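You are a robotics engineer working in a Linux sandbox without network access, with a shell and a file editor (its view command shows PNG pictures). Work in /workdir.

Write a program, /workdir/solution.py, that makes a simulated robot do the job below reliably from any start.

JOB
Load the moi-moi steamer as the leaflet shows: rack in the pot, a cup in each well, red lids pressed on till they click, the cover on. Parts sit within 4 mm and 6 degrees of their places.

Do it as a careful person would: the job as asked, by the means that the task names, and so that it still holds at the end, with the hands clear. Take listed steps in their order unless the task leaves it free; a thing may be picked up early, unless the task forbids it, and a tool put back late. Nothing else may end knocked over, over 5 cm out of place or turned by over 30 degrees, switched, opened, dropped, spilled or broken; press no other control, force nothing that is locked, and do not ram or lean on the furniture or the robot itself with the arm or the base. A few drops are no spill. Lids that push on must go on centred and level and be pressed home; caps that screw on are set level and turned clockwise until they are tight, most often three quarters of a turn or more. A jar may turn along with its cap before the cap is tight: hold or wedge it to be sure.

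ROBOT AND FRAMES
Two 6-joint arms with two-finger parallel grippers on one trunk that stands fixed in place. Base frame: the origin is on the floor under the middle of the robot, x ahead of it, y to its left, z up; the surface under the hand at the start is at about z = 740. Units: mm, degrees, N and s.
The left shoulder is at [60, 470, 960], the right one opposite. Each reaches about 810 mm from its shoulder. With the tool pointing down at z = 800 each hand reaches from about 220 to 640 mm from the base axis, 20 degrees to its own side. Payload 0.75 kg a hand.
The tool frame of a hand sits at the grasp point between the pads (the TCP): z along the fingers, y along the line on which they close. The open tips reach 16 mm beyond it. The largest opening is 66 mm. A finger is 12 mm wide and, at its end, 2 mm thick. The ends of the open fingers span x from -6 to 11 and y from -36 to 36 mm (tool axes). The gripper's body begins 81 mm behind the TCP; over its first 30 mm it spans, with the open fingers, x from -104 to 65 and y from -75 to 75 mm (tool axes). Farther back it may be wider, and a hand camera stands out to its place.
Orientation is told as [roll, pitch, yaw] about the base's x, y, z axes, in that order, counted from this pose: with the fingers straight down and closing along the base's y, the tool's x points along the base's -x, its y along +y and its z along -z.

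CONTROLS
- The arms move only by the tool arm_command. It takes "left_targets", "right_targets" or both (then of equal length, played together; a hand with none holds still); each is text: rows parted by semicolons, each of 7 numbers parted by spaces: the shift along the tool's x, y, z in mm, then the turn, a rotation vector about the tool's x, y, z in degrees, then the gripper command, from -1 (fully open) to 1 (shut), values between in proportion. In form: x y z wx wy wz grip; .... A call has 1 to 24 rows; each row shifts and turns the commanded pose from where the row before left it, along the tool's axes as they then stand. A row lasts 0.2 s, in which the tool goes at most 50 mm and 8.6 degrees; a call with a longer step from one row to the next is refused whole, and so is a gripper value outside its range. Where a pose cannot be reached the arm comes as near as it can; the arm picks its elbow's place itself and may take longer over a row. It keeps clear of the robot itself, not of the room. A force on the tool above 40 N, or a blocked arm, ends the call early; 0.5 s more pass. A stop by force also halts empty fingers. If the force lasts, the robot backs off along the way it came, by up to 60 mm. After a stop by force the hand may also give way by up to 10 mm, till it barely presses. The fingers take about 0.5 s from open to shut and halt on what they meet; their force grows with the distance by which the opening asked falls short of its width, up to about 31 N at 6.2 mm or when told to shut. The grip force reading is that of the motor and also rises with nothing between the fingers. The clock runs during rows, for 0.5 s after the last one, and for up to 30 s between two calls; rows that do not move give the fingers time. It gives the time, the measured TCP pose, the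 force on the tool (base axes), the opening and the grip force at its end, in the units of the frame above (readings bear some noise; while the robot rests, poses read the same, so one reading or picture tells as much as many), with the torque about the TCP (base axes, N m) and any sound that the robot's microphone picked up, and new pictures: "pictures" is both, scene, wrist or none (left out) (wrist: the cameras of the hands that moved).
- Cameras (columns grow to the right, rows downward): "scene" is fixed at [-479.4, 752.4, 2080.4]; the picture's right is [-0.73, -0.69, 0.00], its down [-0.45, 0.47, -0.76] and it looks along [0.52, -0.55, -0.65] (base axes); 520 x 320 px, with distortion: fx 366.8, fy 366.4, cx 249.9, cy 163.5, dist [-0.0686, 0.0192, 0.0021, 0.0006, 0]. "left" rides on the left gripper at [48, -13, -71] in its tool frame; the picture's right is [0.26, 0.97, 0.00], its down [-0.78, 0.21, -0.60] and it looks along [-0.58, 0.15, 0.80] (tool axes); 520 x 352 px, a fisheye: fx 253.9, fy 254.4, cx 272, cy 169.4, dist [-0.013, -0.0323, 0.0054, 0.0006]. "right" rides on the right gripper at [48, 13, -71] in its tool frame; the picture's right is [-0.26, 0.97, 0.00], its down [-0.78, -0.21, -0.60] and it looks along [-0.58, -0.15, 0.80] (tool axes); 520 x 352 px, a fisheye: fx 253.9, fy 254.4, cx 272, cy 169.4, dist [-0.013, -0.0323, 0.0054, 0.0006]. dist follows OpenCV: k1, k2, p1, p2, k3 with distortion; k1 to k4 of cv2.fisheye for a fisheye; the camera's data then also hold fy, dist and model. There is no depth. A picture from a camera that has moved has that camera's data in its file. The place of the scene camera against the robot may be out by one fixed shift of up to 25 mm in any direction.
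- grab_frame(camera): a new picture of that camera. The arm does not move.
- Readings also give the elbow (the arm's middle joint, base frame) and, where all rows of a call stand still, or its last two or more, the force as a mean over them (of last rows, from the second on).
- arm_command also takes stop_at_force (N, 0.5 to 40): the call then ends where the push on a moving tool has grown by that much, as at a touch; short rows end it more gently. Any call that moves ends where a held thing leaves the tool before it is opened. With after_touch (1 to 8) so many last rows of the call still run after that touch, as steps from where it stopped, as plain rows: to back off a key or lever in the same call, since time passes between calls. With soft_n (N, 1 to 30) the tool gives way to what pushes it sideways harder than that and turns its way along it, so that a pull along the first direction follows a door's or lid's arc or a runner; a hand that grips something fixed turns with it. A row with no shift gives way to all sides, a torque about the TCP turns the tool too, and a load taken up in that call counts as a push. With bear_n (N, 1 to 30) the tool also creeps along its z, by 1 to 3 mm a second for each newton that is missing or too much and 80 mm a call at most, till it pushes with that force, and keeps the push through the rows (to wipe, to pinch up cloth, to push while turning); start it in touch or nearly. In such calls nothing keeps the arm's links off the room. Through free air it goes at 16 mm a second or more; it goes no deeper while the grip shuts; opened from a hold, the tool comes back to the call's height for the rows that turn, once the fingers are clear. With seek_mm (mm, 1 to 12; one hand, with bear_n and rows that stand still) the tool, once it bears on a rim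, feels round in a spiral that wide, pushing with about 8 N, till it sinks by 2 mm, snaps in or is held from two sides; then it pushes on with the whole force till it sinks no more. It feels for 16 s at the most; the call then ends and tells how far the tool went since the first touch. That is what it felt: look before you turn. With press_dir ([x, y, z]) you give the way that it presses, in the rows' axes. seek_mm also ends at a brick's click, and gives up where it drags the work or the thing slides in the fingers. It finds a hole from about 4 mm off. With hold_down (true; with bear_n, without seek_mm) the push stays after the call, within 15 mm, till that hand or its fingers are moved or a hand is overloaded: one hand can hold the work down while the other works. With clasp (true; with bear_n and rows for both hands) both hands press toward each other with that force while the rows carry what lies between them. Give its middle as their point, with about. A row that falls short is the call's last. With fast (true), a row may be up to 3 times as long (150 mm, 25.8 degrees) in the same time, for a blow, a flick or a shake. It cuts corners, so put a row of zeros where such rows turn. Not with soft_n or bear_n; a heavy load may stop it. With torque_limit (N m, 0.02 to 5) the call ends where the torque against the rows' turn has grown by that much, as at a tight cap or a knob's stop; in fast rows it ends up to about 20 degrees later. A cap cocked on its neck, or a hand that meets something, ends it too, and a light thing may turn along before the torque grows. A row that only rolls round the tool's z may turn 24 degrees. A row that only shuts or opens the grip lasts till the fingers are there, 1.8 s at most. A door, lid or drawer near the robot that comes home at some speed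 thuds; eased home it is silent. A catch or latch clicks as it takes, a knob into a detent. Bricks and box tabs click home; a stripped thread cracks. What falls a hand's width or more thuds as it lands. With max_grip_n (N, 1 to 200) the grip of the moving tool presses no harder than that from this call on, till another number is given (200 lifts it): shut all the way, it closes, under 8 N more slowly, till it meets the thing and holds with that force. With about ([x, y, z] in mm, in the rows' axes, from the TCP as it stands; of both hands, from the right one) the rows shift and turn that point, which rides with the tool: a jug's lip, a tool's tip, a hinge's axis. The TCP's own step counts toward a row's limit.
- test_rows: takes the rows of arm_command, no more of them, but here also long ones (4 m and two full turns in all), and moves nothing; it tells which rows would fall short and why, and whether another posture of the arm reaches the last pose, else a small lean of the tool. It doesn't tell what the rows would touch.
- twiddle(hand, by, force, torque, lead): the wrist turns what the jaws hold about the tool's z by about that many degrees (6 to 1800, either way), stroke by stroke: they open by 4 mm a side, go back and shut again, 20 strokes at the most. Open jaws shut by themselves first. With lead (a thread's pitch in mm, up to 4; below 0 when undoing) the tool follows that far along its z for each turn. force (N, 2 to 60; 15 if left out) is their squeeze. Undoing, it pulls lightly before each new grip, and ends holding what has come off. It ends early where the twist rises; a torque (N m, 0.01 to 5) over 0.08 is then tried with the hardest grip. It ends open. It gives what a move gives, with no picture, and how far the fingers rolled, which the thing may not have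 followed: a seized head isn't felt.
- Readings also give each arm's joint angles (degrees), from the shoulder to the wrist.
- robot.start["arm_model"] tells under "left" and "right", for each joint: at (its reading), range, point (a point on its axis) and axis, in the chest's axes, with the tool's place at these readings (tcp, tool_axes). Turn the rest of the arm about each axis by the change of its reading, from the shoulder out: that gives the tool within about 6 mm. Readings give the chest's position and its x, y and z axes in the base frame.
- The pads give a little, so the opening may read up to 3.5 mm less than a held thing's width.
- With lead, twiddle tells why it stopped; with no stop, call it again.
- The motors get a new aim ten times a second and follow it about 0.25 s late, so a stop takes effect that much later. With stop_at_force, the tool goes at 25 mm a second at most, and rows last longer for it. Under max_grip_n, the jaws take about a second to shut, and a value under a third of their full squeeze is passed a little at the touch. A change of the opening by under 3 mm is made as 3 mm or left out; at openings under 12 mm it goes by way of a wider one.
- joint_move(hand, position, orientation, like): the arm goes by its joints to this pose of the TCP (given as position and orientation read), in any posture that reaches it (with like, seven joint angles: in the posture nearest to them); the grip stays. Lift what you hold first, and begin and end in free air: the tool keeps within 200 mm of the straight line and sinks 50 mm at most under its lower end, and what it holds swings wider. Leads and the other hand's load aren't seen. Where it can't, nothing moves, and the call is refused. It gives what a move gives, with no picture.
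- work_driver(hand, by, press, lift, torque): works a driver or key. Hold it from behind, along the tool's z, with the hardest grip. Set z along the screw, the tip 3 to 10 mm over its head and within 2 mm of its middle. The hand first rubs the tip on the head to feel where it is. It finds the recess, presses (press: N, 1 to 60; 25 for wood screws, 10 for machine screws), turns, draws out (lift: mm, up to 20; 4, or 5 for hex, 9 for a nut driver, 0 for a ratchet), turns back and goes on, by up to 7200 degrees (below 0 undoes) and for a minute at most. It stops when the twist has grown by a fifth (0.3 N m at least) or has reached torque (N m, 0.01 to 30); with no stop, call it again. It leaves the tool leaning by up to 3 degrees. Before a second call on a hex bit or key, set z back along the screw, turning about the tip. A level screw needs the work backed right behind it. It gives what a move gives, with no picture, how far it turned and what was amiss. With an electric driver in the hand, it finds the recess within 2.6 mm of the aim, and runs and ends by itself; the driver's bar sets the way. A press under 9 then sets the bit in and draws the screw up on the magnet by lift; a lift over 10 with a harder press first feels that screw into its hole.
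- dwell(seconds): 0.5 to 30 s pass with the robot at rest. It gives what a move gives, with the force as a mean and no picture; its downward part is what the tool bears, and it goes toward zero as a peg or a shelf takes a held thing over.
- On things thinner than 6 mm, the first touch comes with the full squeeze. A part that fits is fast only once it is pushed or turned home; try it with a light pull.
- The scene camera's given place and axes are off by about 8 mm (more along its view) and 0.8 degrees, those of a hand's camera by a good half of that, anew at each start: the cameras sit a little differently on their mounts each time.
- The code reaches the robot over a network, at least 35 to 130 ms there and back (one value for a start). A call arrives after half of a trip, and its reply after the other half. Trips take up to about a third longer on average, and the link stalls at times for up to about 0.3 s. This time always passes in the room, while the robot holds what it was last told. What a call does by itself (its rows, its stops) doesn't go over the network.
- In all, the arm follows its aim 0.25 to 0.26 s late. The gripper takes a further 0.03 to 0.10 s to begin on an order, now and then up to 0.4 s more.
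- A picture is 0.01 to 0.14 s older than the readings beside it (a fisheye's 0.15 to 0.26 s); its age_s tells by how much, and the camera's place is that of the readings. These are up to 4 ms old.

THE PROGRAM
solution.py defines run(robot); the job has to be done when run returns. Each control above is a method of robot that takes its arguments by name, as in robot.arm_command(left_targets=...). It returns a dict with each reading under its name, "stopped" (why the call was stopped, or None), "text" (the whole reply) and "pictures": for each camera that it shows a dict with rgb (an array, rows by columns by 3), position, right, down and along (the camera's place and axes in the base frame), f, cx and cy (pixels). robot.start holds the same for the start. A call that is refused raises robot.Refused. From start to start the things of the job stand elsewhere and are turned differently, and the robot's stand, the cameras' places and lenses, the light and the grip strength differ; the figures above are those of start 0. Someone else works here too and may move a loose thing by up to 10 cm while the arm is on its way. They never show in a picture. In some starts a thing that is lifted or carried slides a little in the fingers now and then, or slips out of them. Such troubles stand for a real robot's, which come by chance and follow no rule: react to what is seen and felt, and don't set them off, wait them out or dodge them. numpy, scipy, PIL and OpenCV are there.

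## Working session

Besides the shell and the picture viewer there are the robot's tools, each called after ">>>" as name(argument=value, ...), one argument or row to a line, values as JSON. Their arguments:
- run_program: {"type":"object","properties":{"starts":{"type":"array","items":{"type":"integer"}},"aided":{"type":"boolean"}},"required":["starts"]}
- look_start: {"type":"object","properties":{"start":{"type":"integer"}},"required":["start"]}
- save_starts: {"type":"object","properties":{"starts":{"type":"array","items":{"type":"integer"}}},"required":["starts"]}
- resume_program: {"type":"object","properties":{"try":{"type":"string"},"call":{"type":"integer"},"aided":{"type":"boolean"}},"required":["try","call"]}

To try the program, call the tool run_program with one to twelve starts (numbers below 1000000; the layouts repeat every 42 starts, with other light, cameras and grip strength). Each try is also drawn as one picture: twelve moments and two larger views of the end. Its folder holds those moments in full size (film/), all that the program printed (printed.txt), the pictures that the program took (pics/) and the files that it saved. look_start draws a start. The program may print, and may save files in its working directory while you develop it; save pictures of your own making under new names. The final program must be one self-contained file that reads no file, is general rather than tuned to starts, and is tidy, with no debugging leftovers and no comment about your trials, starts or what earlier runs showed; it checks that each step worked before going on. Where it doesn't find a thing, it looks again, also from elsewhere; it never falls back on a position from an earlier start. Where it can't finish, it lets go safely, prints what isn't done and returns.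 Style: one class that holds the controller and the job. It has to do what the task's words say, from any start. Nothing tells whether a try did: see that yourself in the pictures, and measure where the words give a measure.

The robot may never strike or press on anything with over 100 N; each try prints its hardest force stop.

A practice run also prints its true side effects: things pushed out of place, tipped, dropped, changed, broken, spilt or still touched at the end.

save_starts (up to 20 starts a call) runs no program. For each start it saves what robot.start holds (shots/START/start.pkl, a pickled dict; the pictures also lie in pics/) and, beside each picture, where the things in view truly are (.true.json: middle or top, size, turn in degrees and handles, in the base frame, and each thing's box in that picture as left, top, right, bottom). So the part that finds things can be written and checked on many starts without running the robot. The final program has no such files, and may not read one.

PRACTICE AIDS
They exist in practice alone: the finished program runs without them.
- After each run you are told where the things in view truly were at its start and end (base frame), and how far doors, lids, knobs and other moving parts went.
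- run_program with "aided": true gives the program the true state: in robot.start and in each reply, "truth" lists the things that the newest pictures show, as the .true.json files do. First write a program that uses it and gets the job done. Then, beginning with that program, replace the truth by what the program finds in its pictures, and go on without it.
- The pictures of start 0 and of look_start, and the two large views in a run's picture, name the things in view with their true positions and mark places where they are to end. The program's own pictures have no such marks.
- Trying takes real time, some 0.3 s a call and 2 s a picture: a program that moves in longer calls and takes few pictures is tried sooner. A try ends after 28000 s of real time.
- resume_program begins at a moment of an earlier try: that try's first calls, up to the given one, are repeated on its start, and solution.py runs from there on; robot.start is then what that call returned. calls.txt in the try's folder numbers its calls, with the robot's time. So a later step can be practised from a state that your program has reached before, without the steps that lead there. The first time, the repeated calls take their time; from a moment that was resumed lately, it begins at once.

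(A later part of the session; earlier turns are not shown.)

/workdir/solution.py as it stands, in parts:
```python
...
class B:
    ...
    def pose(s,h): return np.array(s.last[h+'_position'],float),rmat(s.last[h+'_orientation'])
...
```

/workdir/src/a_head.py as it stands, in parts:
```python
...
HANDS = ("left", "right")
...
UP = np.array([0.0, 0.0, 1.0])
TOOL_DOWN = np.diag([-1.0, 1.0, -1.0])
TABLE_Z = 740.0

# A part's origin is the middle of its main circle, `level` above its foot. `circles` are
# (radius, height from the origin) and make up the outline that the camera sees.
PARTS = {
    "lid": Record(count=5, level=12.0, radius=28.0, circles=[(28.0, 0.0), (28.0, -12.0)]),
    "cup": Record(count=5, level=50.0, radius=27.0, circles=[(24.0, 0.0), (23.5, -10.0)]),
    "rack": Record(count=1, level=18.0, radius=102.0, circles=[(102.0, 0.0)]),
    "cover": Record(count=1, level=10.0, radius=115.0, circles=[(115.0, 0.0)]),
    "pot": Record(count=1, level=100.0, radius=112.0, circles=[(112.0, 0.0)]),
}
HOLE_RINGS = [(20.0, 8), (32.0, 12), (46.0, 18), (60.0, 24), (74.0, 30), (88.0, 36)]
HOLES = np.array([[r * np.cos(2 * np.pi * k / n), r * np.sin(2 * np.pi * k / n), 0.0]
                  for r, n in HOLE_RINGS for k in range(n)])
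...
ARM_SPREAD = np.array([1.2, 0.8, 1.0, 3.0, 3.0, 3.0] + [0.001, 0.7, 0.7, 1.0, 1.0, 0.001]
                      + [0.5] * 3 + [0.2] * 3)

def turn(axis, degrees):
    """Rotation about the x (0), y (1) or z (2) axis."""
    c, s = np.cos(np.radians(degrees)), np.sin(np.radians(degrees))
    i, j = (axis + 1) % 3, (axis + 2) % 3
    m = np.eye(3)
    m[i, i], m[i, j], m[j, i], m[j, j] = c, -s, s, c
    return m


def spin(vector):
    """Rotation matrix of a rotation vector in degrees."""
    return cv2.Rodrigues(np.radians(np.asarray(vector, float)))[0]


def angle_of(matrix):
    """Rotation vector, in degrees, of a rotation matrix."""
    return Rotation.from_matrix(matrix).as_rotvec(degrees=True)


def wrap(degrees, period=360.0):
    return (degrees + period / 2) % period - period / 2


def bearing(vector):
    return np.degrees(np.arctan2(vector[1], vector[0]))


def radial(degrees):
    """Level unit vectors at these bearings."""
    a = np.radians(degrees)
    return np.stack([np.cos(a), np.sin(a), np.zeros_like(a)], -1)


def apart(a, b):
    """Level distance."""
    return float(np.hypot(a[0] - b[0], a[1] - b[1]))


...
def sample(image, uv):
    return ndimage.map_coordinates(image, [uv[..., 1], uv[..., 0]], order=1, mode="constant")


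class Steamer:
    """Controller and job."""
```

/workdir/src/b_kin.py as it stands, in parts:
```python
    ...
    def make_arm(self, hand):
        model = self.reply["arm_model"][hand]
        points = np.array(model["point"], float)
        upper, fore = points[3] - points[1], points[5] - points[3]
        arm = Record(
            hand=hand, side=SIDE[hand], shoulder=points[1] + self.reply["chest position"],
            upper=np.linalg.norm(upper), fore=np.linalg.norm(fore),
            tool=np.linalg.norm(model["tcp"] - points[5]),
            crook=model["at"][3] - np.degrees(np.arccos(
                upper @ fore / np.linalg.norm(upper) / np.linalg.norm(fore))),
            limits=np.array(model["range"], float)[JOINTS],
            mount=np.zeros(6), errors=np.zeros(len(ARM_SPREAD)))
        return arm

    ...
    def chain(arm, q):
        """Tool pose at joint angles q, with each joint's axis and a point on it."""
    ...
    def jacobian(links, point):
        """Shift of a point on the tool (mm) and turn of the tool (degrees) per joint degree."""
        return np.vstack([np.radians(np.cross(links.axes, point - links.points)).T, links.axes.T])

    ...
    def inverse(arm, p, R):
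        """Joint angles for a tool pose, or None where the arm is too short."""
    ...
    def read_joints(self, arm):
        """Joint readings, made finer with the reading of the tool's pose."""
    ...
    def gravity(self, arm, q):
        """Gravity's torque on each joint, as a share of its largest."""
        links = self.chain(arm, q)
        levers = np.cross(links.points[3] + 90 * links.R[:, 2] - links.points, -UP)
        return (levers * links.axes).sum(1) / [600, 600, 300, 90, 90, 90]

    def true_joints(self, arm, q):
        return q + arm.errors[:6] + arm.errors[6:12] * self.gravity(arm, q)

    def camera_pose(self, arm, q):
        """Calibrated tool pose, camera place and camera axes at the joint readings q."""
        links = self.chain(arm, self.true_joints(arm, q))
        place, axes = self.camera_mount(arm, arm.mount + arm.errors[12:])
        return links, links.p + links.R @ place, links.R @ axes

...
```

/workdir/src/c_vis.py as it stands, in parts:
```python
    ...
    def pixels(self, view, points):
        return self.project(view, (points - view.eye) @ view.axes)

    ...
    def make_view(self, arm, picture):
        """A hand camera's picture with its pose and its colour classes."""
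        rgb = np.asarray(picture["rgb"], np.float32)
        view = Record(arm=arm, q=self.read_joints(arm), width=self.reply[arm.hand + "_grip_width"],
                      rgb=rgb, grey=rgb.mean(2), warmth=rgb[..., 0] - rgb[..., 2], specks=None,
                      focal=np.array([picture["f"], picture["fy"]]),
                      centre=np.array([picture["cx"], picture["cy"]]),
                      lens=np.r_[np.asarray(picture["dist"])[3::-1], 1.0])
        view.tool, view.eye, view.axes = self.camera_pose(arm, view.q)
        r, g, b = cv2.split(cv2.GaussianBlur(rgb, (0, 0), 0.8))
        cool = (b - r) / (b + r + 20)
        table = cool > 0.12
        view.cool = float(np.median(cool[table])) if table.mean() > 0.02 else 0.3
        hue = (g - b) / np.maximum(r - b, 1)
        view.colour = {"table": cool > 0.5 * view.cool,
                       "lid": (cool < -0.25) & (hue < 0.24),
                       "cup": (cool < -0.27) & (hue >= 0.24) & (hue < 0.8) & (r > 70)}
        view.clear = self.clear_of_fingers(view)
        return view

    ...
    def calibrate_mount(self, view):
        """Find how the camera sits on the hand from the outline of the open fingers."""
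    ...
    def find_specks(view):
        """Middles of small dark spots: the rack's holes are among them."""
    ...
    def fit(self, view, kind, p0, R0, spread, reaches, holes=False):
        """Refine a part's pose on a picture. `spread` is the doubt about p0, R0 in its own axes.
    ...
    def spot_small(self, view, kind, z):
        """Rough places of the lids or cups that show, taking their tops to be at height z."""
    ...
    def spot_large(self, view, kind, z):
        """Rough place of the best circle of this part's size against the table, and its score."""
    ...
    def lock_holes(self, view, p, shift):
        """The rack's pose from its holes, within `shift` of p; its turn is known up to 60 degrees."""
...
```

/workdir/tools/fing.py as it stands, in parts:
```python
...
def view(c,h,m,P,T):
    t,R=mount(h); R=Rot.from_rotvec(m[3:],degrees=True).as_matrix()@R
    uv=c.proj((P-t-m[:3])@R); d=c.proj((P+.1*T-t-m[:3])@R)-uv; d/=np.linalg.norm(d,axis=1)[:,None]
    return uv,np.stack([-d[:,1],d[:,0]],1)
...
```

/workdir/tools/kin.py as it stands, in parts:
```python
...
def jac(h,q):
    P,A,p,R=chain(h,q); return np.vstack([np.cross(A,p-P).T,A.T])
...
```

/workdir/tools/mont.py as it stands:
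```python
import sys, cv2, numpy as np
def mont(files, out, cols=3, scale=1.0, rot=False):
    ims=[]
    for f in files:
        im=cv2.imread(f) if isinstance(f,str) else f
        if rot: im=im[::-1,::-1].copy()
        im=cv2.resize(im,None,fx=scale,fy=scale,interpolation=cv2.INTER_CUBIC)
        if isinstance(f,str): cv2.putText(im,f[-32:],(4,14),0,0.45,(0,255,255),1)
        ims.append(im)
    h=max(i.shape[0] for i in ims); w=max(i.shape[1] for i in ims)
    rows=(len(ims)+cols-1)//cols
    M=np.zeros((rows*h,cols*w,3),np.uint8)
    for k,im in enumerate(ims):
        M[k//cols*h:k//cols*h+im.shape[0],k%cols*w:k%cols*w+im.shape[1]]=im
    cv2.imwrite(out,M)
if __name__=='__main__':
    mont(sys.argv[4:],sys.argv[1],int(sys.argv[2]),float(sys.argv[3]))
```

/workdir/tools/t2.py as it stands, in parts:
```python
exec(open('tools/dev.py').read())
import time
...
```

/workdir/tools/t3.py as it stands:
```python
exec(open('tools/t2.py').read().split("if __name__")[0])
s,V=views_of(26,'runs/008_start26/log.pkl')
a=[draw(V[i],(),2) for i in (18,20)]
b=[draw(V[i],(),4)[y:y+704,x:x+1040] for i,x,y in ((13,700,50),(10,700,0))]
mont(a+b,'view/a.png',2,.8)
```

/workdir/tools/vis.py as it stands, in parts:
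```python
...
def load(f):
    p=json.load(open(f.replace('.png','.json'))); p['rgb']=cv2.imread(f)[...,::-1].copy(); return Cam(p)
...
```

```bash
cd /workdir; cat > src/d_cal.py <<'E'

    # ------------------------------------------------------------------ calibration

    @staticmethod
    def new_part(kind, place, foot=TABLE_Z, yaw=0.0, seat=None):
        """A part at rest. It is also a landmark, so a part that has moved gets a new record."""
        z = foot + PARTS[kind].level
        return Part(kind=kind, p=np.array([place[0], place[1], z]), z=z, yaw=yaw, seat=seat)

    def add_sighting(self, view, part, fit):
        """Keep what a fit says about the part's pose against the camera."""
        ray = (fit.p - view.eye) @ fit.R
        floor = np.diag([0.3, 0.3, 0.3, 0.3, 0.3]) ** 2
        floor[:3, :3] += np.outer(ray, ray) * 0.004 ** 2 + np.eye(3) * (ray @ ray) * 0.001 ** 2
        scale = np.linalg.inv(np.linalg.cholesky(np.eye(5) + fit.terms @ floor @ fit.terms.T))
        view.shot.sightings.append(Record(
            part=part, p=(fit.p - view.eye) @ view.axes, R=view.axes.T @ fit.R,
            terms=scale @ fit.terms, gaps=scale @ fit.gaps))

    def calibrate(self, rounds=2):
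        """Solve for both arms' errors and the landmarks' places from all sightings so far."""
        marks = list({s.part for shot in self.shots for s in shot.sightings})
        n = len(ARM_SPREAD)
        column = {part: 2 * n + 3 * i for i, part in enumerate(marks)}
        prior = np.concatenate([ARM_SPREAD, ARM_SPREAD]
                               + [[300.0, 300.0, 1.0 if part.seat else 0.2] for part in marks]) ** -2
        for _ in range(rounds):
            normal = np.diag(prior)
            slope = prior * np.concatenate([arm.errors for arm in self.arms]
                                           + [[0.0, 0.0, part.p[2] - part.z] for part in marks])
            for shot in self.shots:
                tool, eye, axes = self.camera_pose(shot.arm, shot.q)
                joints = self.jacobian(tool, eye)
                motion = np.c_[joints, joints * self.gravity(shot.arm, shot.q), np.kron(np.eye(2), tool.R)]
                for s in shot.sightings:
                    p, R = eye + axes @ s.p, axes @ s.R
                    gap = s.terms @ np.r_[(s.part.p - p) @ R, np.degrees([-R[2, 1], R[2, 0]])] + s.gaps
                    shift = motion[:3] + np.radians(np.cross(motion[3:].T, p - eye)).T
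                    J = np.c_[-s.terms @ np.vstack([R.T @ shift, (R.T @ motion[3:])[:2]]),
                              s.terms[:, :3] @ R.T]
                    at = np.r_[np.arange(n) + n * self.arms.index(shot.arm), column[s.part] + np.arange(3)]
                    s.misfit = float(np.linalg.norm(gap))
                    w = 1 / (1 + s.misfit ** 2 / 9)
                    normal[np.ix_(at, at)] += w * J.T @ J
                    slope[at] += w * J.T @ gap
            step = -np.linalg.solve(normal, slope)
            for i, arm in enumerate(self.arms):
                arm.errors = arm.errors + step[n * i:n * i + n]
            for part in marks:
                part.p = part.p + step[column[part]:column[part] + 3]

    def update_pose(self, view):
        view.tool, view.eye, view.axes = self.camera_pose(view.arm, view.q)
E
python3 - <<'E'
import re
p='/workdir/src/a_head.py'; s=open(p).read()
s=s.replace('''def turn(axis, degrees):''','''class Part(Record):
    """A record that is told apart from others by identity."""

    __eq__, __hash__ = object.__eq__, object.__hash__


def turn(axis, degrees):''',1)
open(p,'w').write(s)
p='/workdir/src/b_kin.py'; s=open(p).read()
s=s.replace("        arm = Record(\n","        return Part(\n").replace("errors=np.zeros(len(ARM_SPREAD)))\n        return arm","errors=np.zeros(len(ARM_SPREAD)))")
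open(p,'w').write(s)
p='/workdir/src/c_vis.py'; s=open(p).read()
s=s.replace("        view.tool, view.eye, view.axes = self.camera_pose(arm, view.q)\n","        view.shot = Record(arm=arm, q=view.q, sightings=[])\n        self.update_pose(view)\n")
open(p,'w').write(s)
E
cat > tools/dev.py <<'E'
import sys,pickle,glob,json,time,numpy as np,cv2
sys.path.insert(0,'tools')
src=''.join(open(f).read() for f in sorted(glob.glob('src/[a-y]_*.py')))
open('/tmp/src_all.py','w').write(src)
exec(compile(src,'/tmp/src_all.py','exec'))
from mont import mont
np.set_printoptions(suppress=True,linewidth=170,precision=2)
NAMES={'steamer pot':'pot','steamer rack':'rack','moi-moi cup':'cup','steamer cover':'cover','red cup lid':'lid'}
def bare(start):
    s=Steamer.__new__(Steamer); s.reply=start; s.arms=[s.make_arm(h) for h in HANDS]; s.shots=[]; s.parts=[]; return s
def start(n): return pickle.load(open(f'shots/{n}/start.pkl','rb'))
def truth(n): return json.load(open(glob.glob(f'shots/{n}/pics/*scene*.true.json')[0]))['things']
def draw(v,fits=(),scale=2,gamma=.8):
    im=(255*(v.rgb/255)**gamma).astype(np.uint8)[...,::-1]; im=cv2.resize(im,None,fx=scale,fy=scale,interpolation=cv2.INTER_CUBIC)
    for c in cv2.findContours(v.clear,cv2.RETR_LIST,cv2.CHAIN_APPROX_NONE)[0]: cv2.polylines(im,[(c*scale).astype(np.int32)],True,(0,255,255),1)
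    for f in fits:
        for u in f.raw[1]: cv2.circle(im,tuple(((u+.5)*scale-.5).round().astype(int)),1,(0,255,0),-1)
    return im
def views_of(n,path,skip=0):
    s=bare(start(n)); V=[]
    for a in s.arms:
        v=s.make_view(a,s.reply['pictures'][a.hand]); s.calibrate_mount(v)
        V.append(s.make_view(a,s.reply['pictures'][a.hand])); V[-1].truth=truth(n)
    L=[e for e in pickle.load(open(path,'rb')) if e['rep'].get('pictures')][skip:]
    for e in L:
        s.reply=e['rep']
        for a in s.arms:
            if a.hand in e['rep']['pictures']:
                v=s.make_view(a,e['rep']['pictures'][a.hand]); v.truth=e['rep'].get('truth'); V.append(v)
    return s,V
E
cat > tools/t4.py <<'E'
exec(open('tools/dev.py').read())
from scipy.optimize import least_squares
s,V=views_of(26,'runs/008_start26/log.pkl')
T=truth(26); P=[s.new_part(NAMES[t['name']],t['centre'],yaw=t['yaw']) for t in T]; P0={p:p.p.copy() for p in P}
s.shots=[v.shot for v in V]
for v in V:
    for k in('lid','cup'):
        for p in s.spot_small(v,k,TABLE_Z+PARTS[k].level):
            f=s.fit(v,k,p,np.eye(3),[10,10,15,3,3,1],(10,6,3,2))
            if f and f.share>.7:
                q=min((q for q in P if q.kind==k),key=lambda q:apart(q.p,f.p))
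                if apart(q.p,f.p)<50: s.add_sighting(v,q,f)
def rep():
    print([a.errors for a in s.arms]); print([(p.kind,(p.p-P0[p]).round(1).tolist()) for p in P])
    for k in PARTS:
        m=[x.misfit for sh in s.shots for x in sh.sightings if x.part.kind==k]
        if m: print(k,len(m),np.percentile(m,[25,50,75,100]))
s.calibrate(8); rep()
def refit(spread,reaches):
    for v in V:
        s.update_pose(v); v.shot.sightings=[]; v.fits=[]
        for p in P:
            if ((p.p-v.eye)@v.axes)[2]<20: continue
            f=s.fit(v,p.kind,p.p,np.eye(3),spread,reaches)
            if f and f.share>.25 and f.agree>.7:
                v.fits.append((p,f)); s.add_sighting(v,p,f)
                if p.kind=='rack':
                    f=s.lock_holes(v,f.p,4)
                    if f and f.share>.25 and np.linalg.norm(f.p-v.eye)<330: v.fits.append((p,f)); s.add_sighting(v,p,f); f.yaw=bearing(f.R[:,0])
refit([5,5,5,1,1,1],(8,4,2)); s.calibrate(4); rep()
refit([2,2,2,1,1,1],(4,2,2)); s.calibrate(4); rep()
# raw bundle
G=dict(lidr=28,lidh=12,cupr=24,batr=23.5,batd=10,cupz=50,rackr=102,rackz=18,holez=18,holes=1,covr=115,covz=10,potr=112,rackyaw=0,s_lid=0,s_cup=0,s_big=0)
def unpack(x):
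    for i,a in enumerate(s.arms): a.errors=x[18*i:18*i+18]
    for i,p in enumerate(P): p.p=np.r_[x[36+2*i:38+2*i],p.z]
    return dict(zip(G,x[36+2*len(P):]))
yaws=[f.yaw for v in V for p,f in v.fits if f.raw[3]]; print(np.round(yaws,1)); G['rackyaw']=np.median(yaws)
def res(x,per=None):
    g=unpack(x); out=[x[:18]/ARM_SPREAD,x[18:36]/ARM_SPREAD]+[(p.p-P0[p])[:2]/.3 for p in P]+[[(g['lidh']-12)/.05,(g['cupz']-50)/.05,(g['s_lid'])/.3,g['s_cup']/.3,g['s_big']/.3]]
    for v in V:
        s.update_pose(v)
        for p,f in v.fits:
            pts,uv,n,h=f.raw; u=pts*[1,1,0]; u=u/np.linalg.norm(u,axis=1)[:,None]; low=pts[:,2]<-1; sw=g['s_big']
            if h: w=(pts*g['holes'])@turn(2,g['rackyaw']+wrap(f.yaw-G['rackyaw']+30,60)*0+60*round((f.yaw-G['rackyaw'])/60)).T+UP*g['holez']; sw=0
            elif p.kind=='lid': w=u*g['lidr']+np.outer(~low,UP)*g['lidh']; sw=g['s_lid']
            elif p.kind=='cup': w=u*np.where(low,g['batr'],g['cupr'])[:,None]+np.outer(g['cupz']-low*g['batd'],UP); sw=g['s_cup']
            elif p.kind=='rack': w=u*g['rackr']+UP*g['rackz']
            elif p.kind=='cover': w=u*g['covr']+UP*g['covz']
            else: w=u*g['potr']+UP*100
            r=((s.pixels(v,w+np.r_[p.p[:2],740])-uv)*n).sum(1)+sw
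            if per is not None: per.setdefault(p.kind+'h'*h,[]).append(r)
            out.append(r/1.5)
    return np.concatenate(out)
x=np.concatenate([a.errors for a in s.arms]+[p.p[:2] for p in P]+[list(G.values())])
r=least_squares(res,x,loss='soft_l1',f_scale=1,max_nfev=12); per={}; res(r.x,per); g=unpack(r.x)
sd=np.sqrt(np.diag(np.linalg.inv(r.jac.T@r.jac)))[-len(G):]
print({k:(round(v,3),round(e,2)) for (k,v),e in zip(g.items(),sd)}); print({k:np.concatenate(v).std().round(2) for k,v in per.items()}); rep()
mont([draw(V[i],[f for p,f in V[i].fits],2) for i in(3,7,13,27)],'view/a.png',2,.8)
E
time python3 tools/t4.py
```

```text
[array([ 0.97, -0.34,  0.41, -3.84,  0.47,  1.08,  0.  ,  0.07,  0.25, -0.25,  1.1 ,  0.  ,  0.2 , -0.04,  0.02,  0.01,  0.  , -0.  ]), array([ 0.61, -0.39,  0.21, -3.01,  1.21, -1.77,  0.  ,  0.51, -0.51,  0.47,  0.13, -0.  ,  0.51, -0.02, -0.33,  0.18,  0.04,  0.01])]
[('pot', [0.0, 0.0, 0.0]), ('rack', [0.0, 0.0, 0.0]), ('cup', [-1.1, 0.5, 0.0]), ('cup', [0.4, 1.6, 0.0]), ('cup', [-6.3, 4.3, -0.0]), ('cup', [-4.3, 3.3, -0.0]), ('cup', [0.0, 0.0, 0.0]), ('cover', [0.0, 0.0, 0.0]), ('lid', [-1.4, -3.5, -0.0]), ('lid', [-1.5, -4.3, 0.0]), ('lid', [-0.3, -1.6, -0.0]), ('lid', [-3.0, -5.1, -0.1]), ('lid', [-1.8, -5.6, 0.0])]
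lid 18 [1.28 1.6  2.17 4.2 ]
cup 9 [ 1.42  2.97  5.62 15.23]
[array([ 1.  , -0.12,  0.29, -3.81,  1.65,  1.45,  0.  ,  0.23, -0.48,  0.1 ,  0.37,  0.  ,  0.06,  0.01, -0.33,  0.05, -0.04, -0.01]), array([ 0.93, -0.25,  0.17, -3.13,  1.08, -1.52,  0.  ,  0.55, -0.53,  0.46, -0.07, -0.  ,  0.53, -0.02, -0.67,  0.14, -0.07,  0.01])]
[('pot', [-3.4, 0.1, 0.0]), ('rack', [-4.5, 3.9, -0.7]), ('cup', [-3.3, 3.1, 0.0]), ('cup', [-1.6, 3.6, 0.0]), ('cup', [-3.6, 4.4, 0.1]), ('cup', [-4.6, 3.8, 0.3]), ('cup', [-5.2, 4.1, 0.0]), ('cover', [-1.9, -3.0, 0.1]), ('lid', [-1.4, -0.8, 0.0]), ('lid', [-1.3, -2.3, 0.1]), ('lid', [-0.7, 0.6, -0.0]), ('lid', [-2.5, -3.4, -0.1]), ('lid', [-1.5, -2.9, 0.0])]
lid 23 [1.52 1.95 2.49 5.1 ]
cup 24 [ 0.94  1.47  2.48 12.89]
rack 17 [1.84 1.91 2.55 9.97]
cover 7 [0.89 1.69 2.2  2.51]
pot 1 [1.4 1.4 1.4 1.4]
[array([ 0.98, -0.19,  0.13, -3.81,  1.82,  1.37,  0.  ,  0.32, -0.42,  0.43,  0.29,  0.  ,  0.08,  0.16, -0.21,  0.1 , -0.03, -0.03]), array([ 0.95, -0.2 ,  0.14, -3.13,  1.09, -1.51,  0.  ,  0.51, -0.51,  0.46, -0.07, -0.  ,  0.53,  0.05, -0.72,  0.14, -0.06,  0.01])]
[('pot', [-3.5, -1.6, 0.1]), ('rack', [-4.8, 4.2, -0.7]), ('cup', [-3.9, 3.9, 0.1]), ('cup', [0.3, 4.1, 0.0]), ('cup', [-4.1, 4.6, 0.1]), ('cup', [-4.7, 4.1, 0.3]), ('cup', [-5.2, 4.5, 0.0]), ('cover', [-2.1, -2.8, 0.1]), ('lid', [-1.7, -0.6, 0.0]), ('lid', [-1.4, -2.1, 0.1]), ('lid', [-1.0, 0.8, -0.0]), ('lid', [-2.5, -3.1, -0.1]), ('lid', [-1.7, -2.6, 0.0])]
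lid 23 [1.5  1.9  2.43 4.83]
cup 25 [1.01 1.53 1.96 3.12]
rack 18 [1.69 1.95 2.34 3.48]
cover 7 [0.87 1.59 2.17 2.54]
pot 2 [1.43 1.45 1.48 1.5 ]
[31.2 31.2 31.2 31.2 31.4 31.2]
{'lidr': (np.float64(27.681), np.float64(0.13)), 'lidh': (np.float64(12.019), np.float64(0.05)), 'cupr': (np.float64(23.14), np.float64(0.16)), 'batr': (np.float64(23.43), np.float64(0.14)), 'batd': (np.float64(9.496), np.float64(0.3)), 'cupz': (np.float64(49.977), np.float64(0.06)), 'rackr': (np.float64(101.493), np.float64(0.28)), 'rackz': (np.float64(14.969), np.float64(0.33)), 'holez': (np.float64(16.664), np.float64(0.36)), 'holes': (np.float64(0.992), np.float64(0.0)), 'covr': (np.float64(114.702), np.float64(0.43)), 'covz': (np.float64(8.589), np.float64(0.42)), 'potr': (np.float64(114.379), np.float64(1.48)), 'rackyaw': (np.float64(31.191), np.float64(0.07)), 's_lid': (np.float64(-0.164), np.float64(0.09)), 's_cup': (np.float64(0.162), np.float64(0.14)), 's_big': (np.float64(0.491), np.float64(0.18))}
{'rack': np.float64(0.63), 'cup': np.float64(0.51), 'lid': np.float64(0.56), 'cover': np.float64(0.43), 'rackh': np.float64(0.36), 'pot': np.float64(0.45)}
[array([ 1.16,  0.98, -0.63, -3.82,  1.81,  1.59, -0.  , -0.41, -0.28,  0.26,  0.47,  0.  , -0.43, -0.73, -0.6 , -0.2 , -0.02,  0.06]), array([ 1.03,  0.87, -0.98, -3.18,  1.21, -1.48, -0.  , -0.1 ,  0.08,  0.19, -0.56, -0.  ,  0.69,  0.52, -1.39,  0.29, -0.2 , -0.04])]
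[('pot', [-0.0, 0.7, 0.0]), ('rack', [-2.7, 1.7, 0.0]), ('cup', [-1.7, 0.8, 0.0]), ('cup', [0.0, 0.6, 0.0]), ('cup', [-3.5, 1.5, 0.0]), ('cup', [-2.0, 1.5, 0.0]), ('cup', [-2.0, 1.0, 0.0]), ('cover', [-0.4, -1.2, 0.0]), ('lid', [-0.7, -0.5, 0.0]), ('lid', [-0.3, -1.2, 0.0]), ('lid', [-0.3, -0.0, 0.0]), ('lid', [-0.1, -2.3, 0.0]), ('lid', [-0.3, -1.0, 0.0])]
lid 23 [1.5  1.9  2.43 4.83]
cup 25 [1.01 1.53 1.96 3.12]
rack 18 [1.69 1.95 2.34 3.48]
cover 7 [0.87 1.59 2.17 2.54]
pot 2 [1.43 1.45 1.48 1.5 ]
real	0m8.389s
user	0m9.135s
sys	0m0.256s
```

```bash
cd /workdir; python3 - <<'E'
p='/workdir/src/a_head.py'; s=open(p).read()
a=s.index('PARTS = {'); b=s.index('HOLE_RINGS')
s=s[:a]+'''PARTS = {
    "lid": Record(count=5, level=12.0, radius=28.0, circles=[(27.9, 0.0), (27.9, -12.0)]),
    "cup": Record(count=5, level=50.0, radius=27.0, circles=[(23.2, 0.0), (23.5, -9.5)]),
    "rack": Record(count=1, level=17.0, radius=102.0, circles=[(101.8, 0.0), (101.8, -3.0)]),
    "cover": Record(count=1, level=10.0, radius=115.0, circles=[(114.8, 0.0), (114.8, -2.0)]),
    "pot": Record(count=1, level=100.0, radius=112.0, circles=[(112.0, 0.0)]),
}
'''+s[b:]
open(p,'w').write(s)
E
cat > tools/t5.py <<'E'
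exec(open('tools/dev.py').read())
R=[]
for n,path,skip in((26,'runs/008_start26/log.pkl',0),(2,'runs/005_start2/log.pkl',14),(6,'runs/005_start6/log.pkl',14),(7,'runs/005_start7/log.pkl',14)):
    s,V=views_of(n,path,skip)
    for v in V[2:]:
        if v.arm.hand!='left': continue
        p,sc=s.spot_large(v,'rack',757)
        if sc<.25: continue
        f=s.fit(v,'rack',p,np.eye(3),[10,10,15,3,3,1],(10,6,3,2))
        if not f: continue
        best=None
        # lock holes on the plane of the outline fit
        sp=s.find_specks(v)
        for yaw in np.arange(0,60,1.):
            uv=s.pixels(v,f.p+HOLES@(f.R@turn(2,yaw)).T); d=cKDTree(sp).query(uv)[0]; c=np.exp(-d*d/8).sum()
            if best is None or c>best[0]: best=(c,yaw)
        g=s.fit(v,'rack',f.p,f.R@turn(2,best[1]),[5,5,5,3,3,3],(4,3,2,1.5,1.2),True)
        if not g or g.share<.3: continue
        ty=[t['yaw'] for t in v.truth if t['name']=='steamer rack'][0]+90
        k=round((ty-bearing(g.R[:,0]))/60); Rr=g.R@turn(2,60*k)
        print(n,round(g.share,2),round(f.share,2),round(wrap(ty-bearing(Rr[:,0])),1),((f.p-g.p)@Rr).round(1),np.linalg.norm(g.p-v.eye).round())
        if np.linalg.norm(g.p-v.eye)<260: R.append((s,v,g.p,Rr))
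ims=[]
for z in(0,6,10,12,14):
    acc=0;cnt=0
    g=np.mgrid[-100:101,-100:101].transpose(1,2,0)*.35
    for s,v,p,Rr in R:
        gr=np.hypot(*np.gradient(cv2.GaussianBlur(np.log(v.grey+10),(0,0),.7)))
        for k in range(5):
            w=(np.dstack([g[...,1]+64,g[...,0],np.full(g.shape[:2],z)])@turn(2,72*k).T)@Rr.T+p
            uv=s.pixels(v,w); m=sample(v.clear,uv)>0
            acc=acc+np.minimum(sample(gr,uv),.08)*m; cnt=cnt+m
    a=acc/np.maximum(cnt,1); im=cv2.cvtColor((255*a/.075).clip(0,255).astype(np.uint8),cv2.COLOR_GRAY2BGR); im=cv2.resize(im,None,fx=2,fy=2)
    for r in(20,25,30):
        for an in range(0,360,30): cv2.circle(im,(int(201+r/.175*np.cos(np.radians(an))),int(201+r/.175*np.sin(np.radians(an)))),1,(0,0,255),-1)
    ims.append(im)
    rr=np.arange(20,30,.5); ang=np.radians(np.arange(0,360,5))
    for c in(-1,0,1): print(z,c,[int(1000*ndimage.map_coordinates(a,[100+r/.35*np.sin(ang),100+(c+r*np.cos(ang))/.35],order=1).mean()) for r in rr])
mont(ims,'view/a.png',3)
E
time python3 tools/t5.py
```

```text
26 0.72 0.71 -0.4 [0.2 0.2 0.2] 228.0
26 0.62 0.6 -0.4 [-0.1  0.5  0.7] 213.0
26 0.61 0.65 -1.6 [ 0.1 -0.   0.4] 232.0
26 0.68 0.58 -0.3 [-0.1  0.5  0.8] 205.0
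26 0.61 0.61 -2.2 [0.3 0.1 0.1] 205.0
26 0.59 0.62 -1.0 [0.2 0.1 0.1] 196.0
2 0.64 0.6 2.8 [-0.4  0.3  0.7] 204.0
2 0.73 0.71 2.9 [-0.3 -0.4  0.6] 257.0
2 0.75 0.69 2.8 [-0.4 -0.2  0.7] 246.0
2 0.57 0.57 2.8 [-0.6  0.4  0.2] 202.0
2 0.64 0.64 2.9 [-0.2  0.5  0.1] 229.0
2 0.59 0.57 2.8 [-0.4  0.1  0.4] 202.0
2 0.61 0.64 2.8 [0.3 0.1 0.5] 226.0
2 0.59 0.58 2.9 [0.1 0.1 0.6] 204.0
2 0.58 0.54 2.8 [-0.4  0.4  0.2] 188.0
2 0.67 0.65 2.6 [-0.2  0.4  0.2] 239.0
2 0.49 0.85 1.7 [0.3 0.4 0.9] 316.0
2 0.63 0.68 2.7 [-0.3  0.1  0.3] 239.0
2 0.47 0.85 1.7 [0.1 0.3 0.9] 352.0
2 0.64 0.9 3.0 [-0.2  0.3  1. ] 343.0
2 0.59 0.68 2.3 [0.1 0.2 0.9] 249.0
2 0.57 0.79 1.8 [0.4 0.3 0.6] 269.0
2 0.62 0.78 2.3 [-0.2 -0.2  0.6] 286.0
6 0.69 0.58 -1.5 [-0.6  0.4  0.7] 201.0
6 0.72 0.65 -1.5 [-0.3 -0.4  0.9] 240.0
6 0.8 0.72 -1.5 [-0.4 -0.1  1. ] 245.0
6 0.63 0.58 -1.5 [-0.7  0.1  0.3] 202.0
6 0.69 0.65 -1.5 [-0.2  0.3  0.4] 229.0
6 0.69 0.56 -1.5 [-0.2  0.3  0.5] 200.0
6 0.71 0.65 -1.5 [0.1 0.2 1.1] 223.0
6 0.76 0.69 -1.4 [0.3 0.4 1.5] 256.0
6 0.64 0.58 -1.5 [ 0.2 -0.   0.7] 200.0
6 0.64 0.54 -1.5 [-0.2  0.1  0.4] 189.0
6 0.74 0.67 -1.5 [-0.4  0.3  0.5] 239.0
6 0.57 0.85 -1.5 [ 0.4 -0.   0.9] 311.0
6 0.7 0.67 -1.5 [-0.5 -0.   0.5] 236.0
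6 0.58 0.85 -1.5 [-0.1  0.1  1.2] 349.0
6 0.7 0.89 -1.5 [-0.3  0.5  1.2] 340.0
6 0.66 0.69 -1.6 [-0.   0.1  0.9] 246.0
6 0.61 0.78 -1.5 [0.4 0.  0.7] 264.0
6 0.7 0.75 -1.5 [-0.4 -0.3  0.9] 283.0
7 0.47 0.51 4.1 [-0.9 -0.2  0.4] 220.0
7 0.52 0.43 3.7 [-0.4 -1.2  1.7] 245.0
7 0.57 0.62 3.8 [-0.5 -0.1  0.8] 261.0
7 0.58 0.74 4.1 [-0.4  0.1  0.3] 230.0
7 0.58 0.81 4.0 [-0.1  0.3  0.6] 265.0
7 0.61 0.75 4.1 [-0.1  0.2  0.6] 235.0
7 0.64 0.89 3.7 [-0.4  0.3  0.7] 242.0
7 0.73 0.68 3.3 [-0.3  0.8  0.8] 264.0
7 0.66 0.83 3.8 [-0.4  0.2  0.8] 228.0
7 0.58 0.75 4.0 [-0.1  0.2  0.6] 224.0
7 0.51 0.78 3.9 [-0.2  0.2  0.6] 274.0
7 0.46 0.71 4.4 [-0.3  0.   1.2] 271.0
7 0.46 0.78 3.7 [-0.3  0.2  1.3] 388.0
7 0.38 0.78 5.3 [0.1 0.1 0.6] 293.0
7 0.3 0.78 5.7 [0.2 0.3 0.7] 320.0
7 0.43 0.74 4.3 [-0.8 -0.4  2.3] 313.0
0 -1 [44, 43, 42, 43, 46, 51, 56, 59, 61, 61, 59, 55, 50, 44, 41, 40, 40, 40, 40, 40]
0 0 [44, 43, 43, 43, 47, 52, 56, 59, 61, 61, 59, 56, 51, 46, 42, 40, 39, 39, 40, 40]
0 1 [44, 44, 45, 47, 51, 53, 55, 57, 58, 58, 56, 53, 51, 48, 46, 43, 41, 40, 39, 39]
6 -1 [49, 51, 54, 56, 56, 54, 51, 49, 48, 48, 50, 51, 52, 51, 49, 47, 44, 42, 41, 39]
6 0 [48, 50, 52, 54, 54, 53, 51, 49, 48, 48, 50, 52, 54, 53, 51, 48, 45, 43, 40, 38]
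6 1 [47, 49, 49, 50, 50, 51, 51, 51, 51, 50, 51, 51, 52, 52, 51, 49, 46, 43, 40, 37]
10 -1 [46, 47, 47, 47, 47, 49, 51, 55, 58, 58, 56, 54, 51, 49, 47, 44, 41, 39, 37, 36]
10 0 [44, 44, 43, 44, 45, 48, 53, 57, 60, 62, 60, 56, 52, 48, 44, 41, 39, 37, 36, 36]
10 1 [42, 41, 41, 43, 46, 50, 54, 57, 60, 61, 60, 56, 52, 47, 43, 40, 38, 37, 36, 36]
12 -1 [43, 42, 41, 42, 45, 50, 56, 61, 64, 63, 60, 55, 49, 44, 40, 38, 37, 37, 36, 35]
12 0 [42, 41, 40, 41, 43, 49, 57, 63, 66, 66, 63, 56, 47, 41, 37, 36, 36, 36, 36, 35]
12 1 [41, 40, 41, 43, 47, 51, 56, 60, 62, 62, 59, 53, 48, 43, 39, 37, 36, 35, 35, 35]
14 -1 [41, 41, 42, 44, 47, 53, 59, 63, 64, 62, 58, 52, 45, 40, 37, 36, 36, 36, 35, 35]
14 0 [41, 41, 43, 45, 49, 53, 58, 62, 64, 62, 56, 49, 43, 39, 37, 36, 35, 35, 35, 34]
14 1 [42, 43, 46, 48, 51, 54, 56, 57, 57, 54, 51, 48, 44, 42, 39, 37, 36, 35, 34, 34]
real	0m10.874s
user	0m10.466s
sys	0m0.491s
```

View /workdir/view/a.png

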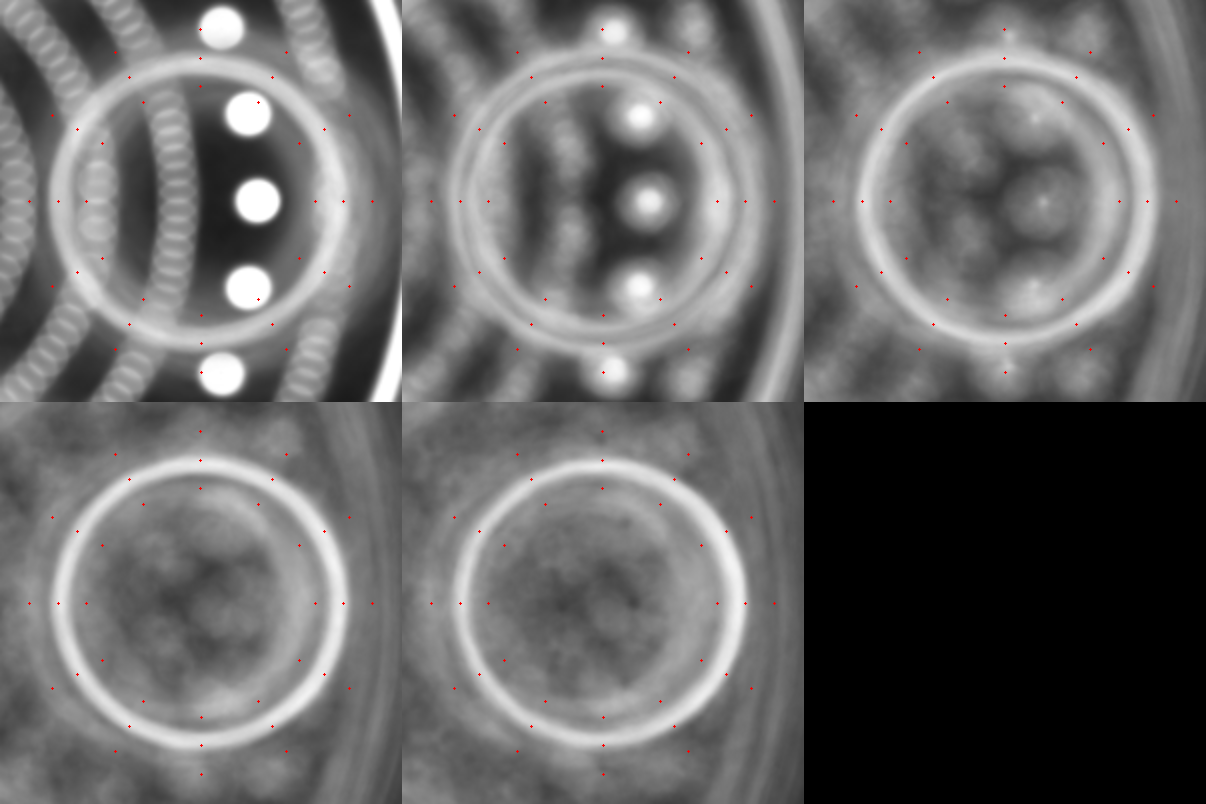

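```bash
cd /workdir; cat > src/e_move.py <<'E'

    # ------------------------------------------------------------------ motion

    def tool_pose(self, arm):
        return self.chain(arm, self.true_joints(arm, self.read_joints(arm)))

    def joints_for(self, arm, p, R):
        """The joint readings at which the tool truly has this pose, or None."""
        q = self.inverse(arm, p, R)
        return None if q is None else 2 * q - self.true_joints(arm, q)

    def reaches(self, arm, p, R, spare=0.0):
        """Whether the arm can take this pose with `spare` mm of stretch left."""
        wrist = p - arm.tool * R[:, 2] - arm.shoulder
        if np.linalg.norm(wrist) > STRETCH - spare or np.hypot(*wrist[:2]) < 170:
            return False
        q = self.joints_for(arm, p, R)
        return bool(np.all((q > arm.limits[:, 0] + 4 + spare) & (q < arm.limits[:, 1] - 4 - spare)))

    @staticmethod
    def within_reach(arm, p, R):
        """The place, drawn toward the shoulder as far as the arm's length demands."""
        wrist = p - arm.tool * R[:, 2] - arm.shoulder
        excess = np.hypot(*wrist[:2]) - np.sqrt(max(STRETCH ** 2 - wrist[2] ** 2, 0.0))
        return p - max(excess, 0.0) * radial(bearing(wrist))

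    def route(self, arm, start, goal, step):
        """Joint angles along a way that swings round the shoulder and keeps a load upright."""
        a, b = self.chain(arm, start), self.chain(arm, goal)
        swing = arm.side * (goal[5] - start[5] - goal[0] + start[0])
        swing += wrap(bearing(b.R[:, 1]) - bearing(a.R[:, 1]) - swing)
        rest = angle_of(a.R.T @ turn(2, -swing) @ b.R)
        ends = [np.array([bearing(w), np.hypot(*w[:2]), w[2]])
                for w in (a.points[3] - arm.shoulder, b.points[3] - arm.shoulder)]
        rows = int(np.ceil(max(np.linalg.norm(b.p - a.p) / step, np.hypot(swing, np.linalg.norm(rest)) / 7.5, 1e-3)))
        paces = np.r_[0.5, np.ones(rows - 1), 0.5] if rows > 1 else np.ones(1)
        path = []
        for t in np.cumsum(paces)[:-1] / paces.sum():
            heading, radius, height = ends[0] + t * (ends[1] - ends[0])
            R = turn(2, t * swing) @ a.R @ spin(t * rest)
            path.append(self.inverse(arm, arm.shoulder + radius * radial(heading) + height * UP
                                     + arm.tool * R[:, 2], R))
        return path + [goal]

    def send(self, arm, path, still=2, picture=False, **options):
        """Play commanded joint angles as rows. Returns why the arm stopped early, or None."""
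        rows = []
        for q in path:
            a, b = self.chain(arm, arm.command), self.chain(arm, q)
            pieces = max(np.linalg.norm(b.p - a.p) / 46, np.linalg.norm(angle_of(a.R.T @ b.R)) / 8.2)
            for between in np.linspace(arm.command, q, int(pieces) + 2)[1:]:
                b = self.chain(arm, between)
                rows.append(np.r_[(b.p - a.p) @ a.R, angle_of(a.R.T @ b.R)])
                a = b
            arm.command = q
        rows += [np.zeros(6)] * still
        grip = 1 - 2 * arm.opening / WIDEST
        for i in range(0, len(rows), 24):
            text = ";".join(" ".join(f"{x:.4f}" for x in (*row, grip)) for row in rows[i:i + 24])
            shown = {"pictures": "wrist"} if picture and i + 24 >= len(rows) else {}
            self.reply = self.robot.arm_command(**{arm.hand + "_targets": text}, **shown, **options)
            if self.reply["stopped"]:
                arm.command = self.read_joints(arm)
                return self.reply["stopped"]
        return None

    def move(self, arm, p, R, step=36.0, **options):
        """Move the tool to a true pose. Each joint's command leads by what its friction holds back."""
        goal = self.joints_for(arm, self.within_reach(arm, p, R), R)
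        last = start = self.read_joints(arm)
        commands, run = [], np.zeros(6)
        for q in self.route(arm, start, goal, step):
            sense = np.where(np.abs(q - last) > 0.03, q > last, arm.sense).astype(int)
            run = np.where(sense == arm.sense, run, 0.0) + np.abs(q - last)
            arm.sense, last = sense, q
            commands.append(q + arm.lead[sense, range(6)])
            commands[-1][2] = max(commands[-1][2], arm.crook + 5)
        stopped = self.send(arm, commands, **options)
        if not stopped:
            short = np.clip(goal - self.read_joints(arm), -1.0, 1.0) * (run > 0.03)
            arm.lead[arm.sense, range(6)] += short
            arm.lead[1 - arm.sense, range(6)] += short * np.clip(run / 10, 0, 1)
            arm.lead[1 - arm.sense, range(6)] += np.minimum(arm.lead[1] - arm.lead[0], 0) * (2 * arm.sense - 1)
        return stopped

    def settle(self, arm, p, R, tolerance=0.6):
        """Go to a pose in free air and correct until the readings agree with it."""
        for _ in range(6):
            tool = self.tool_pose(arm)
            if (apart(tool.p, p) < tolerance and abs(tool.p[2] - p[2]) < 2 * tolerance
                    and np.linalg.norm(angle_of(R @ tool.R.T)) < tolerance):
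                return True
            if self.move(arm, p, R, step=20.0):
                return False
        return np.linalg.norm(self.tool_pose(arm).p - p) < 3 * tolerance

    def travel(self, arm, p, R, **options):
        """Go to a pose by way of a height at which the hand and its load clear everything."""
        for other in self.arms:
            if other is not arm and not other.parked:
                self.park(other)
        arm.parked = False
        height = TABLE_Z + 135 + (arm.load.hang if arm.load else 25)
        tool = self.tool_pose(arm)
        stops = []
        if tool.p[2] < height - 10:
            stops.append((np.r_[tool.p[:2], height], tool.R))
        if p[2] < height - 10:
            stops.append((np.r_[p[:2], height], R))
        for stop in stops:
            if self.move(arm, *stop, still=0):
                raise Setback("the arm was stopped on its way")
        if self.move(arm, p, R, **options):
            raise Setback("the arm was stopped on its way")

    def park(self, arm):
        arm.parked = True
        others = [(other, other.parked) for other in self.arms]
        for other, _ in others:
            other.parked = True
        self.travel(arm, np.array([340.0, 500.0 * arm.side, 1000.0]), aim(0, 0), still=0)
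        for other, parked in others:
            other.parked = parked

    def set_opening(self, arm, opening):
        arm.opening = opening
        self.send(arm, [], still=3)
        return self.reply[arm.hand + "_grip_width"]
E
python3 - <<'E'
p='/workdir/src/a_head.py'; s=open(p).read()
s=s.replace("TABLE_Z = 740.0\n","TABLE_Z = 740.0\nWIDEST = 66.0\nSTRETCH = 597.0   # farthest that a wrist is taken from its shoulder\n")
s=s.replace("(101.8, -3.0)","(101.8, -2.0)")
s=s.replace('''class Part(Record):''','''# How far a joint's command must lead it when it turns down (first row) or up (second row).
FRICTION_LEAD = np.array([[-0.35, -1.5, -0.7, -0.7, -0.5, -0.3], [0.35, 0.3, 0.7, 0.3, 0.1, 0.6]])


class Setback(Exception):
    """A step did not work out."""


class Part(Record):''')
s=s.replace('''def wrap(''','''def aim(yaw, lean):
    """Tool axes with the fingers leaning by `lean` toward the bearing `yaw`, where the camera looks."""
    return turn(2, yaw) @ turn(1, -lean) @ TOOL_DOWN


def wrap(''',1)
s=s.replace('''    """Controller and job."""
''','''    """Controller and job."""

    def __init__(self, robot):
        self.robot, self.reply = robot, robot.start
        self.arms = [self.make_arm(hand) for hand in HANDS]
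        for arm in self.arms:
            arm.command = self.read_joints(arm)
        self.parts, self.shots = [], []
''')
open(p,'w').write(s)
p='/workdir/src/b_kin.py'; s=open(p).read()
s=s.replace("errors=np.zeros(len(ARM_SPREAD)))","errors=np.zeros(len(ARM_SPREAD)),\n            lead=FRICTION_LEAD.copy(), sense=np.zeros(6, int), opening=WIDEST, load=None, parked=False)")
open(p,'w').write(s)
E
cat > tools/devtail.py <<'E'


class _Rec:
    def __init__(s, robot):
        import pickle
        s._r = robot; s.start = robot.start; s.Refused = robot.Refused; s._f = open('log.pkl', 'wb'); s._p = pickle
        s._n = 0; s._dump('start', {}, robot.start)
    def _dump(s, name, kw, rep):
        s._p.dump(dict(name=name, kw=kw, rep=rep, n=s._n), s._f); s._f.flush()
    def __getattr__(s, name):
        f = getattr(s._r, name)
        def g(**kw):
            rep = f(**kw); s._n += 1; s._dump(name, kw, rep); return rep
        return g
_run = run
def run(robot):
    np.set_printoptions(suppress=True, linewidth=170, precision=2)
    _run(_Rec(robot))
E
cat > tools/build.sh <<'E'
#!/bin/bash
cd /workdir; cat src/[a-y]_*.py ${1:-src/z_run.py} tools/devtail.py > solution.py; python3 -m py_compile solution.py && wc -l solution.py
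E
chmod +x tools/build.sh
cat > tools/exp1.py <<'E'


SURVEY = [(250, 520, 1050, 15, -10), (470, 540, 1020, 0, 0), (450, 330, 1000, 80, 0), (450, 400, 1000, -80, 0),
          (440, 140, 1030, -20, -8), (420, 200, 980, 170, 0), (260, 170, 1050, -20, -10)]
def run(robot):
    s = Steamer(robot)
    for a in s.arms:
        s.calibrate_mount(s.make_view(a, robot.start["pictures"][a.hand]))
    for a in s.arms: s.park(a)
    for a in s.arms:
        for x, y, z, yaw, lean in SURVEY:
            p, R = np.array([x, y * a.side, z], float), aim(yaw * a.side, lean)
            s.travel(a, p, R, picture=True)
            t = s.tool_pose(a); print(a.hand[0], t.p - p, angle_of(t.R @ R.T), s.reaches(a, p, R))
        for p, R in ((np.array([350., 20 * a.side, 900]), aim(-60 * a.side, 15)), (np.array([350., 20 * a.side, 880]), aim(-60 * a.side, 15)),
                     (np.array([352., 21 * a.side, 880]), aim(-60 * a.side, 15)), (np.array([352., 21 * a.side, 865]), aim(-60 * a.side, 15)),
                     (np.array([300., 40 * a.side, 900]), aim(60 * a.side, 15)), (np.array([300., 40 * a.side, 880]), aim(60 * a.side, 15))):
            for i in range(4):
                s.move(a, p, R)
                t = s.tool_pose(a); print('  s', i, t.p - p, angle_of(t.R @ R.T), s.joints_for(a, p, R) - s.read_joints(a), a.sense)
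                if apart(t.p, p) < .4 and abs(t.p[2] - p[2]) < .8: break
        print(a.lead)
    s.park(a)
E
tools/build.sh tools/exp1.py
```

```text
693 solution.py
```

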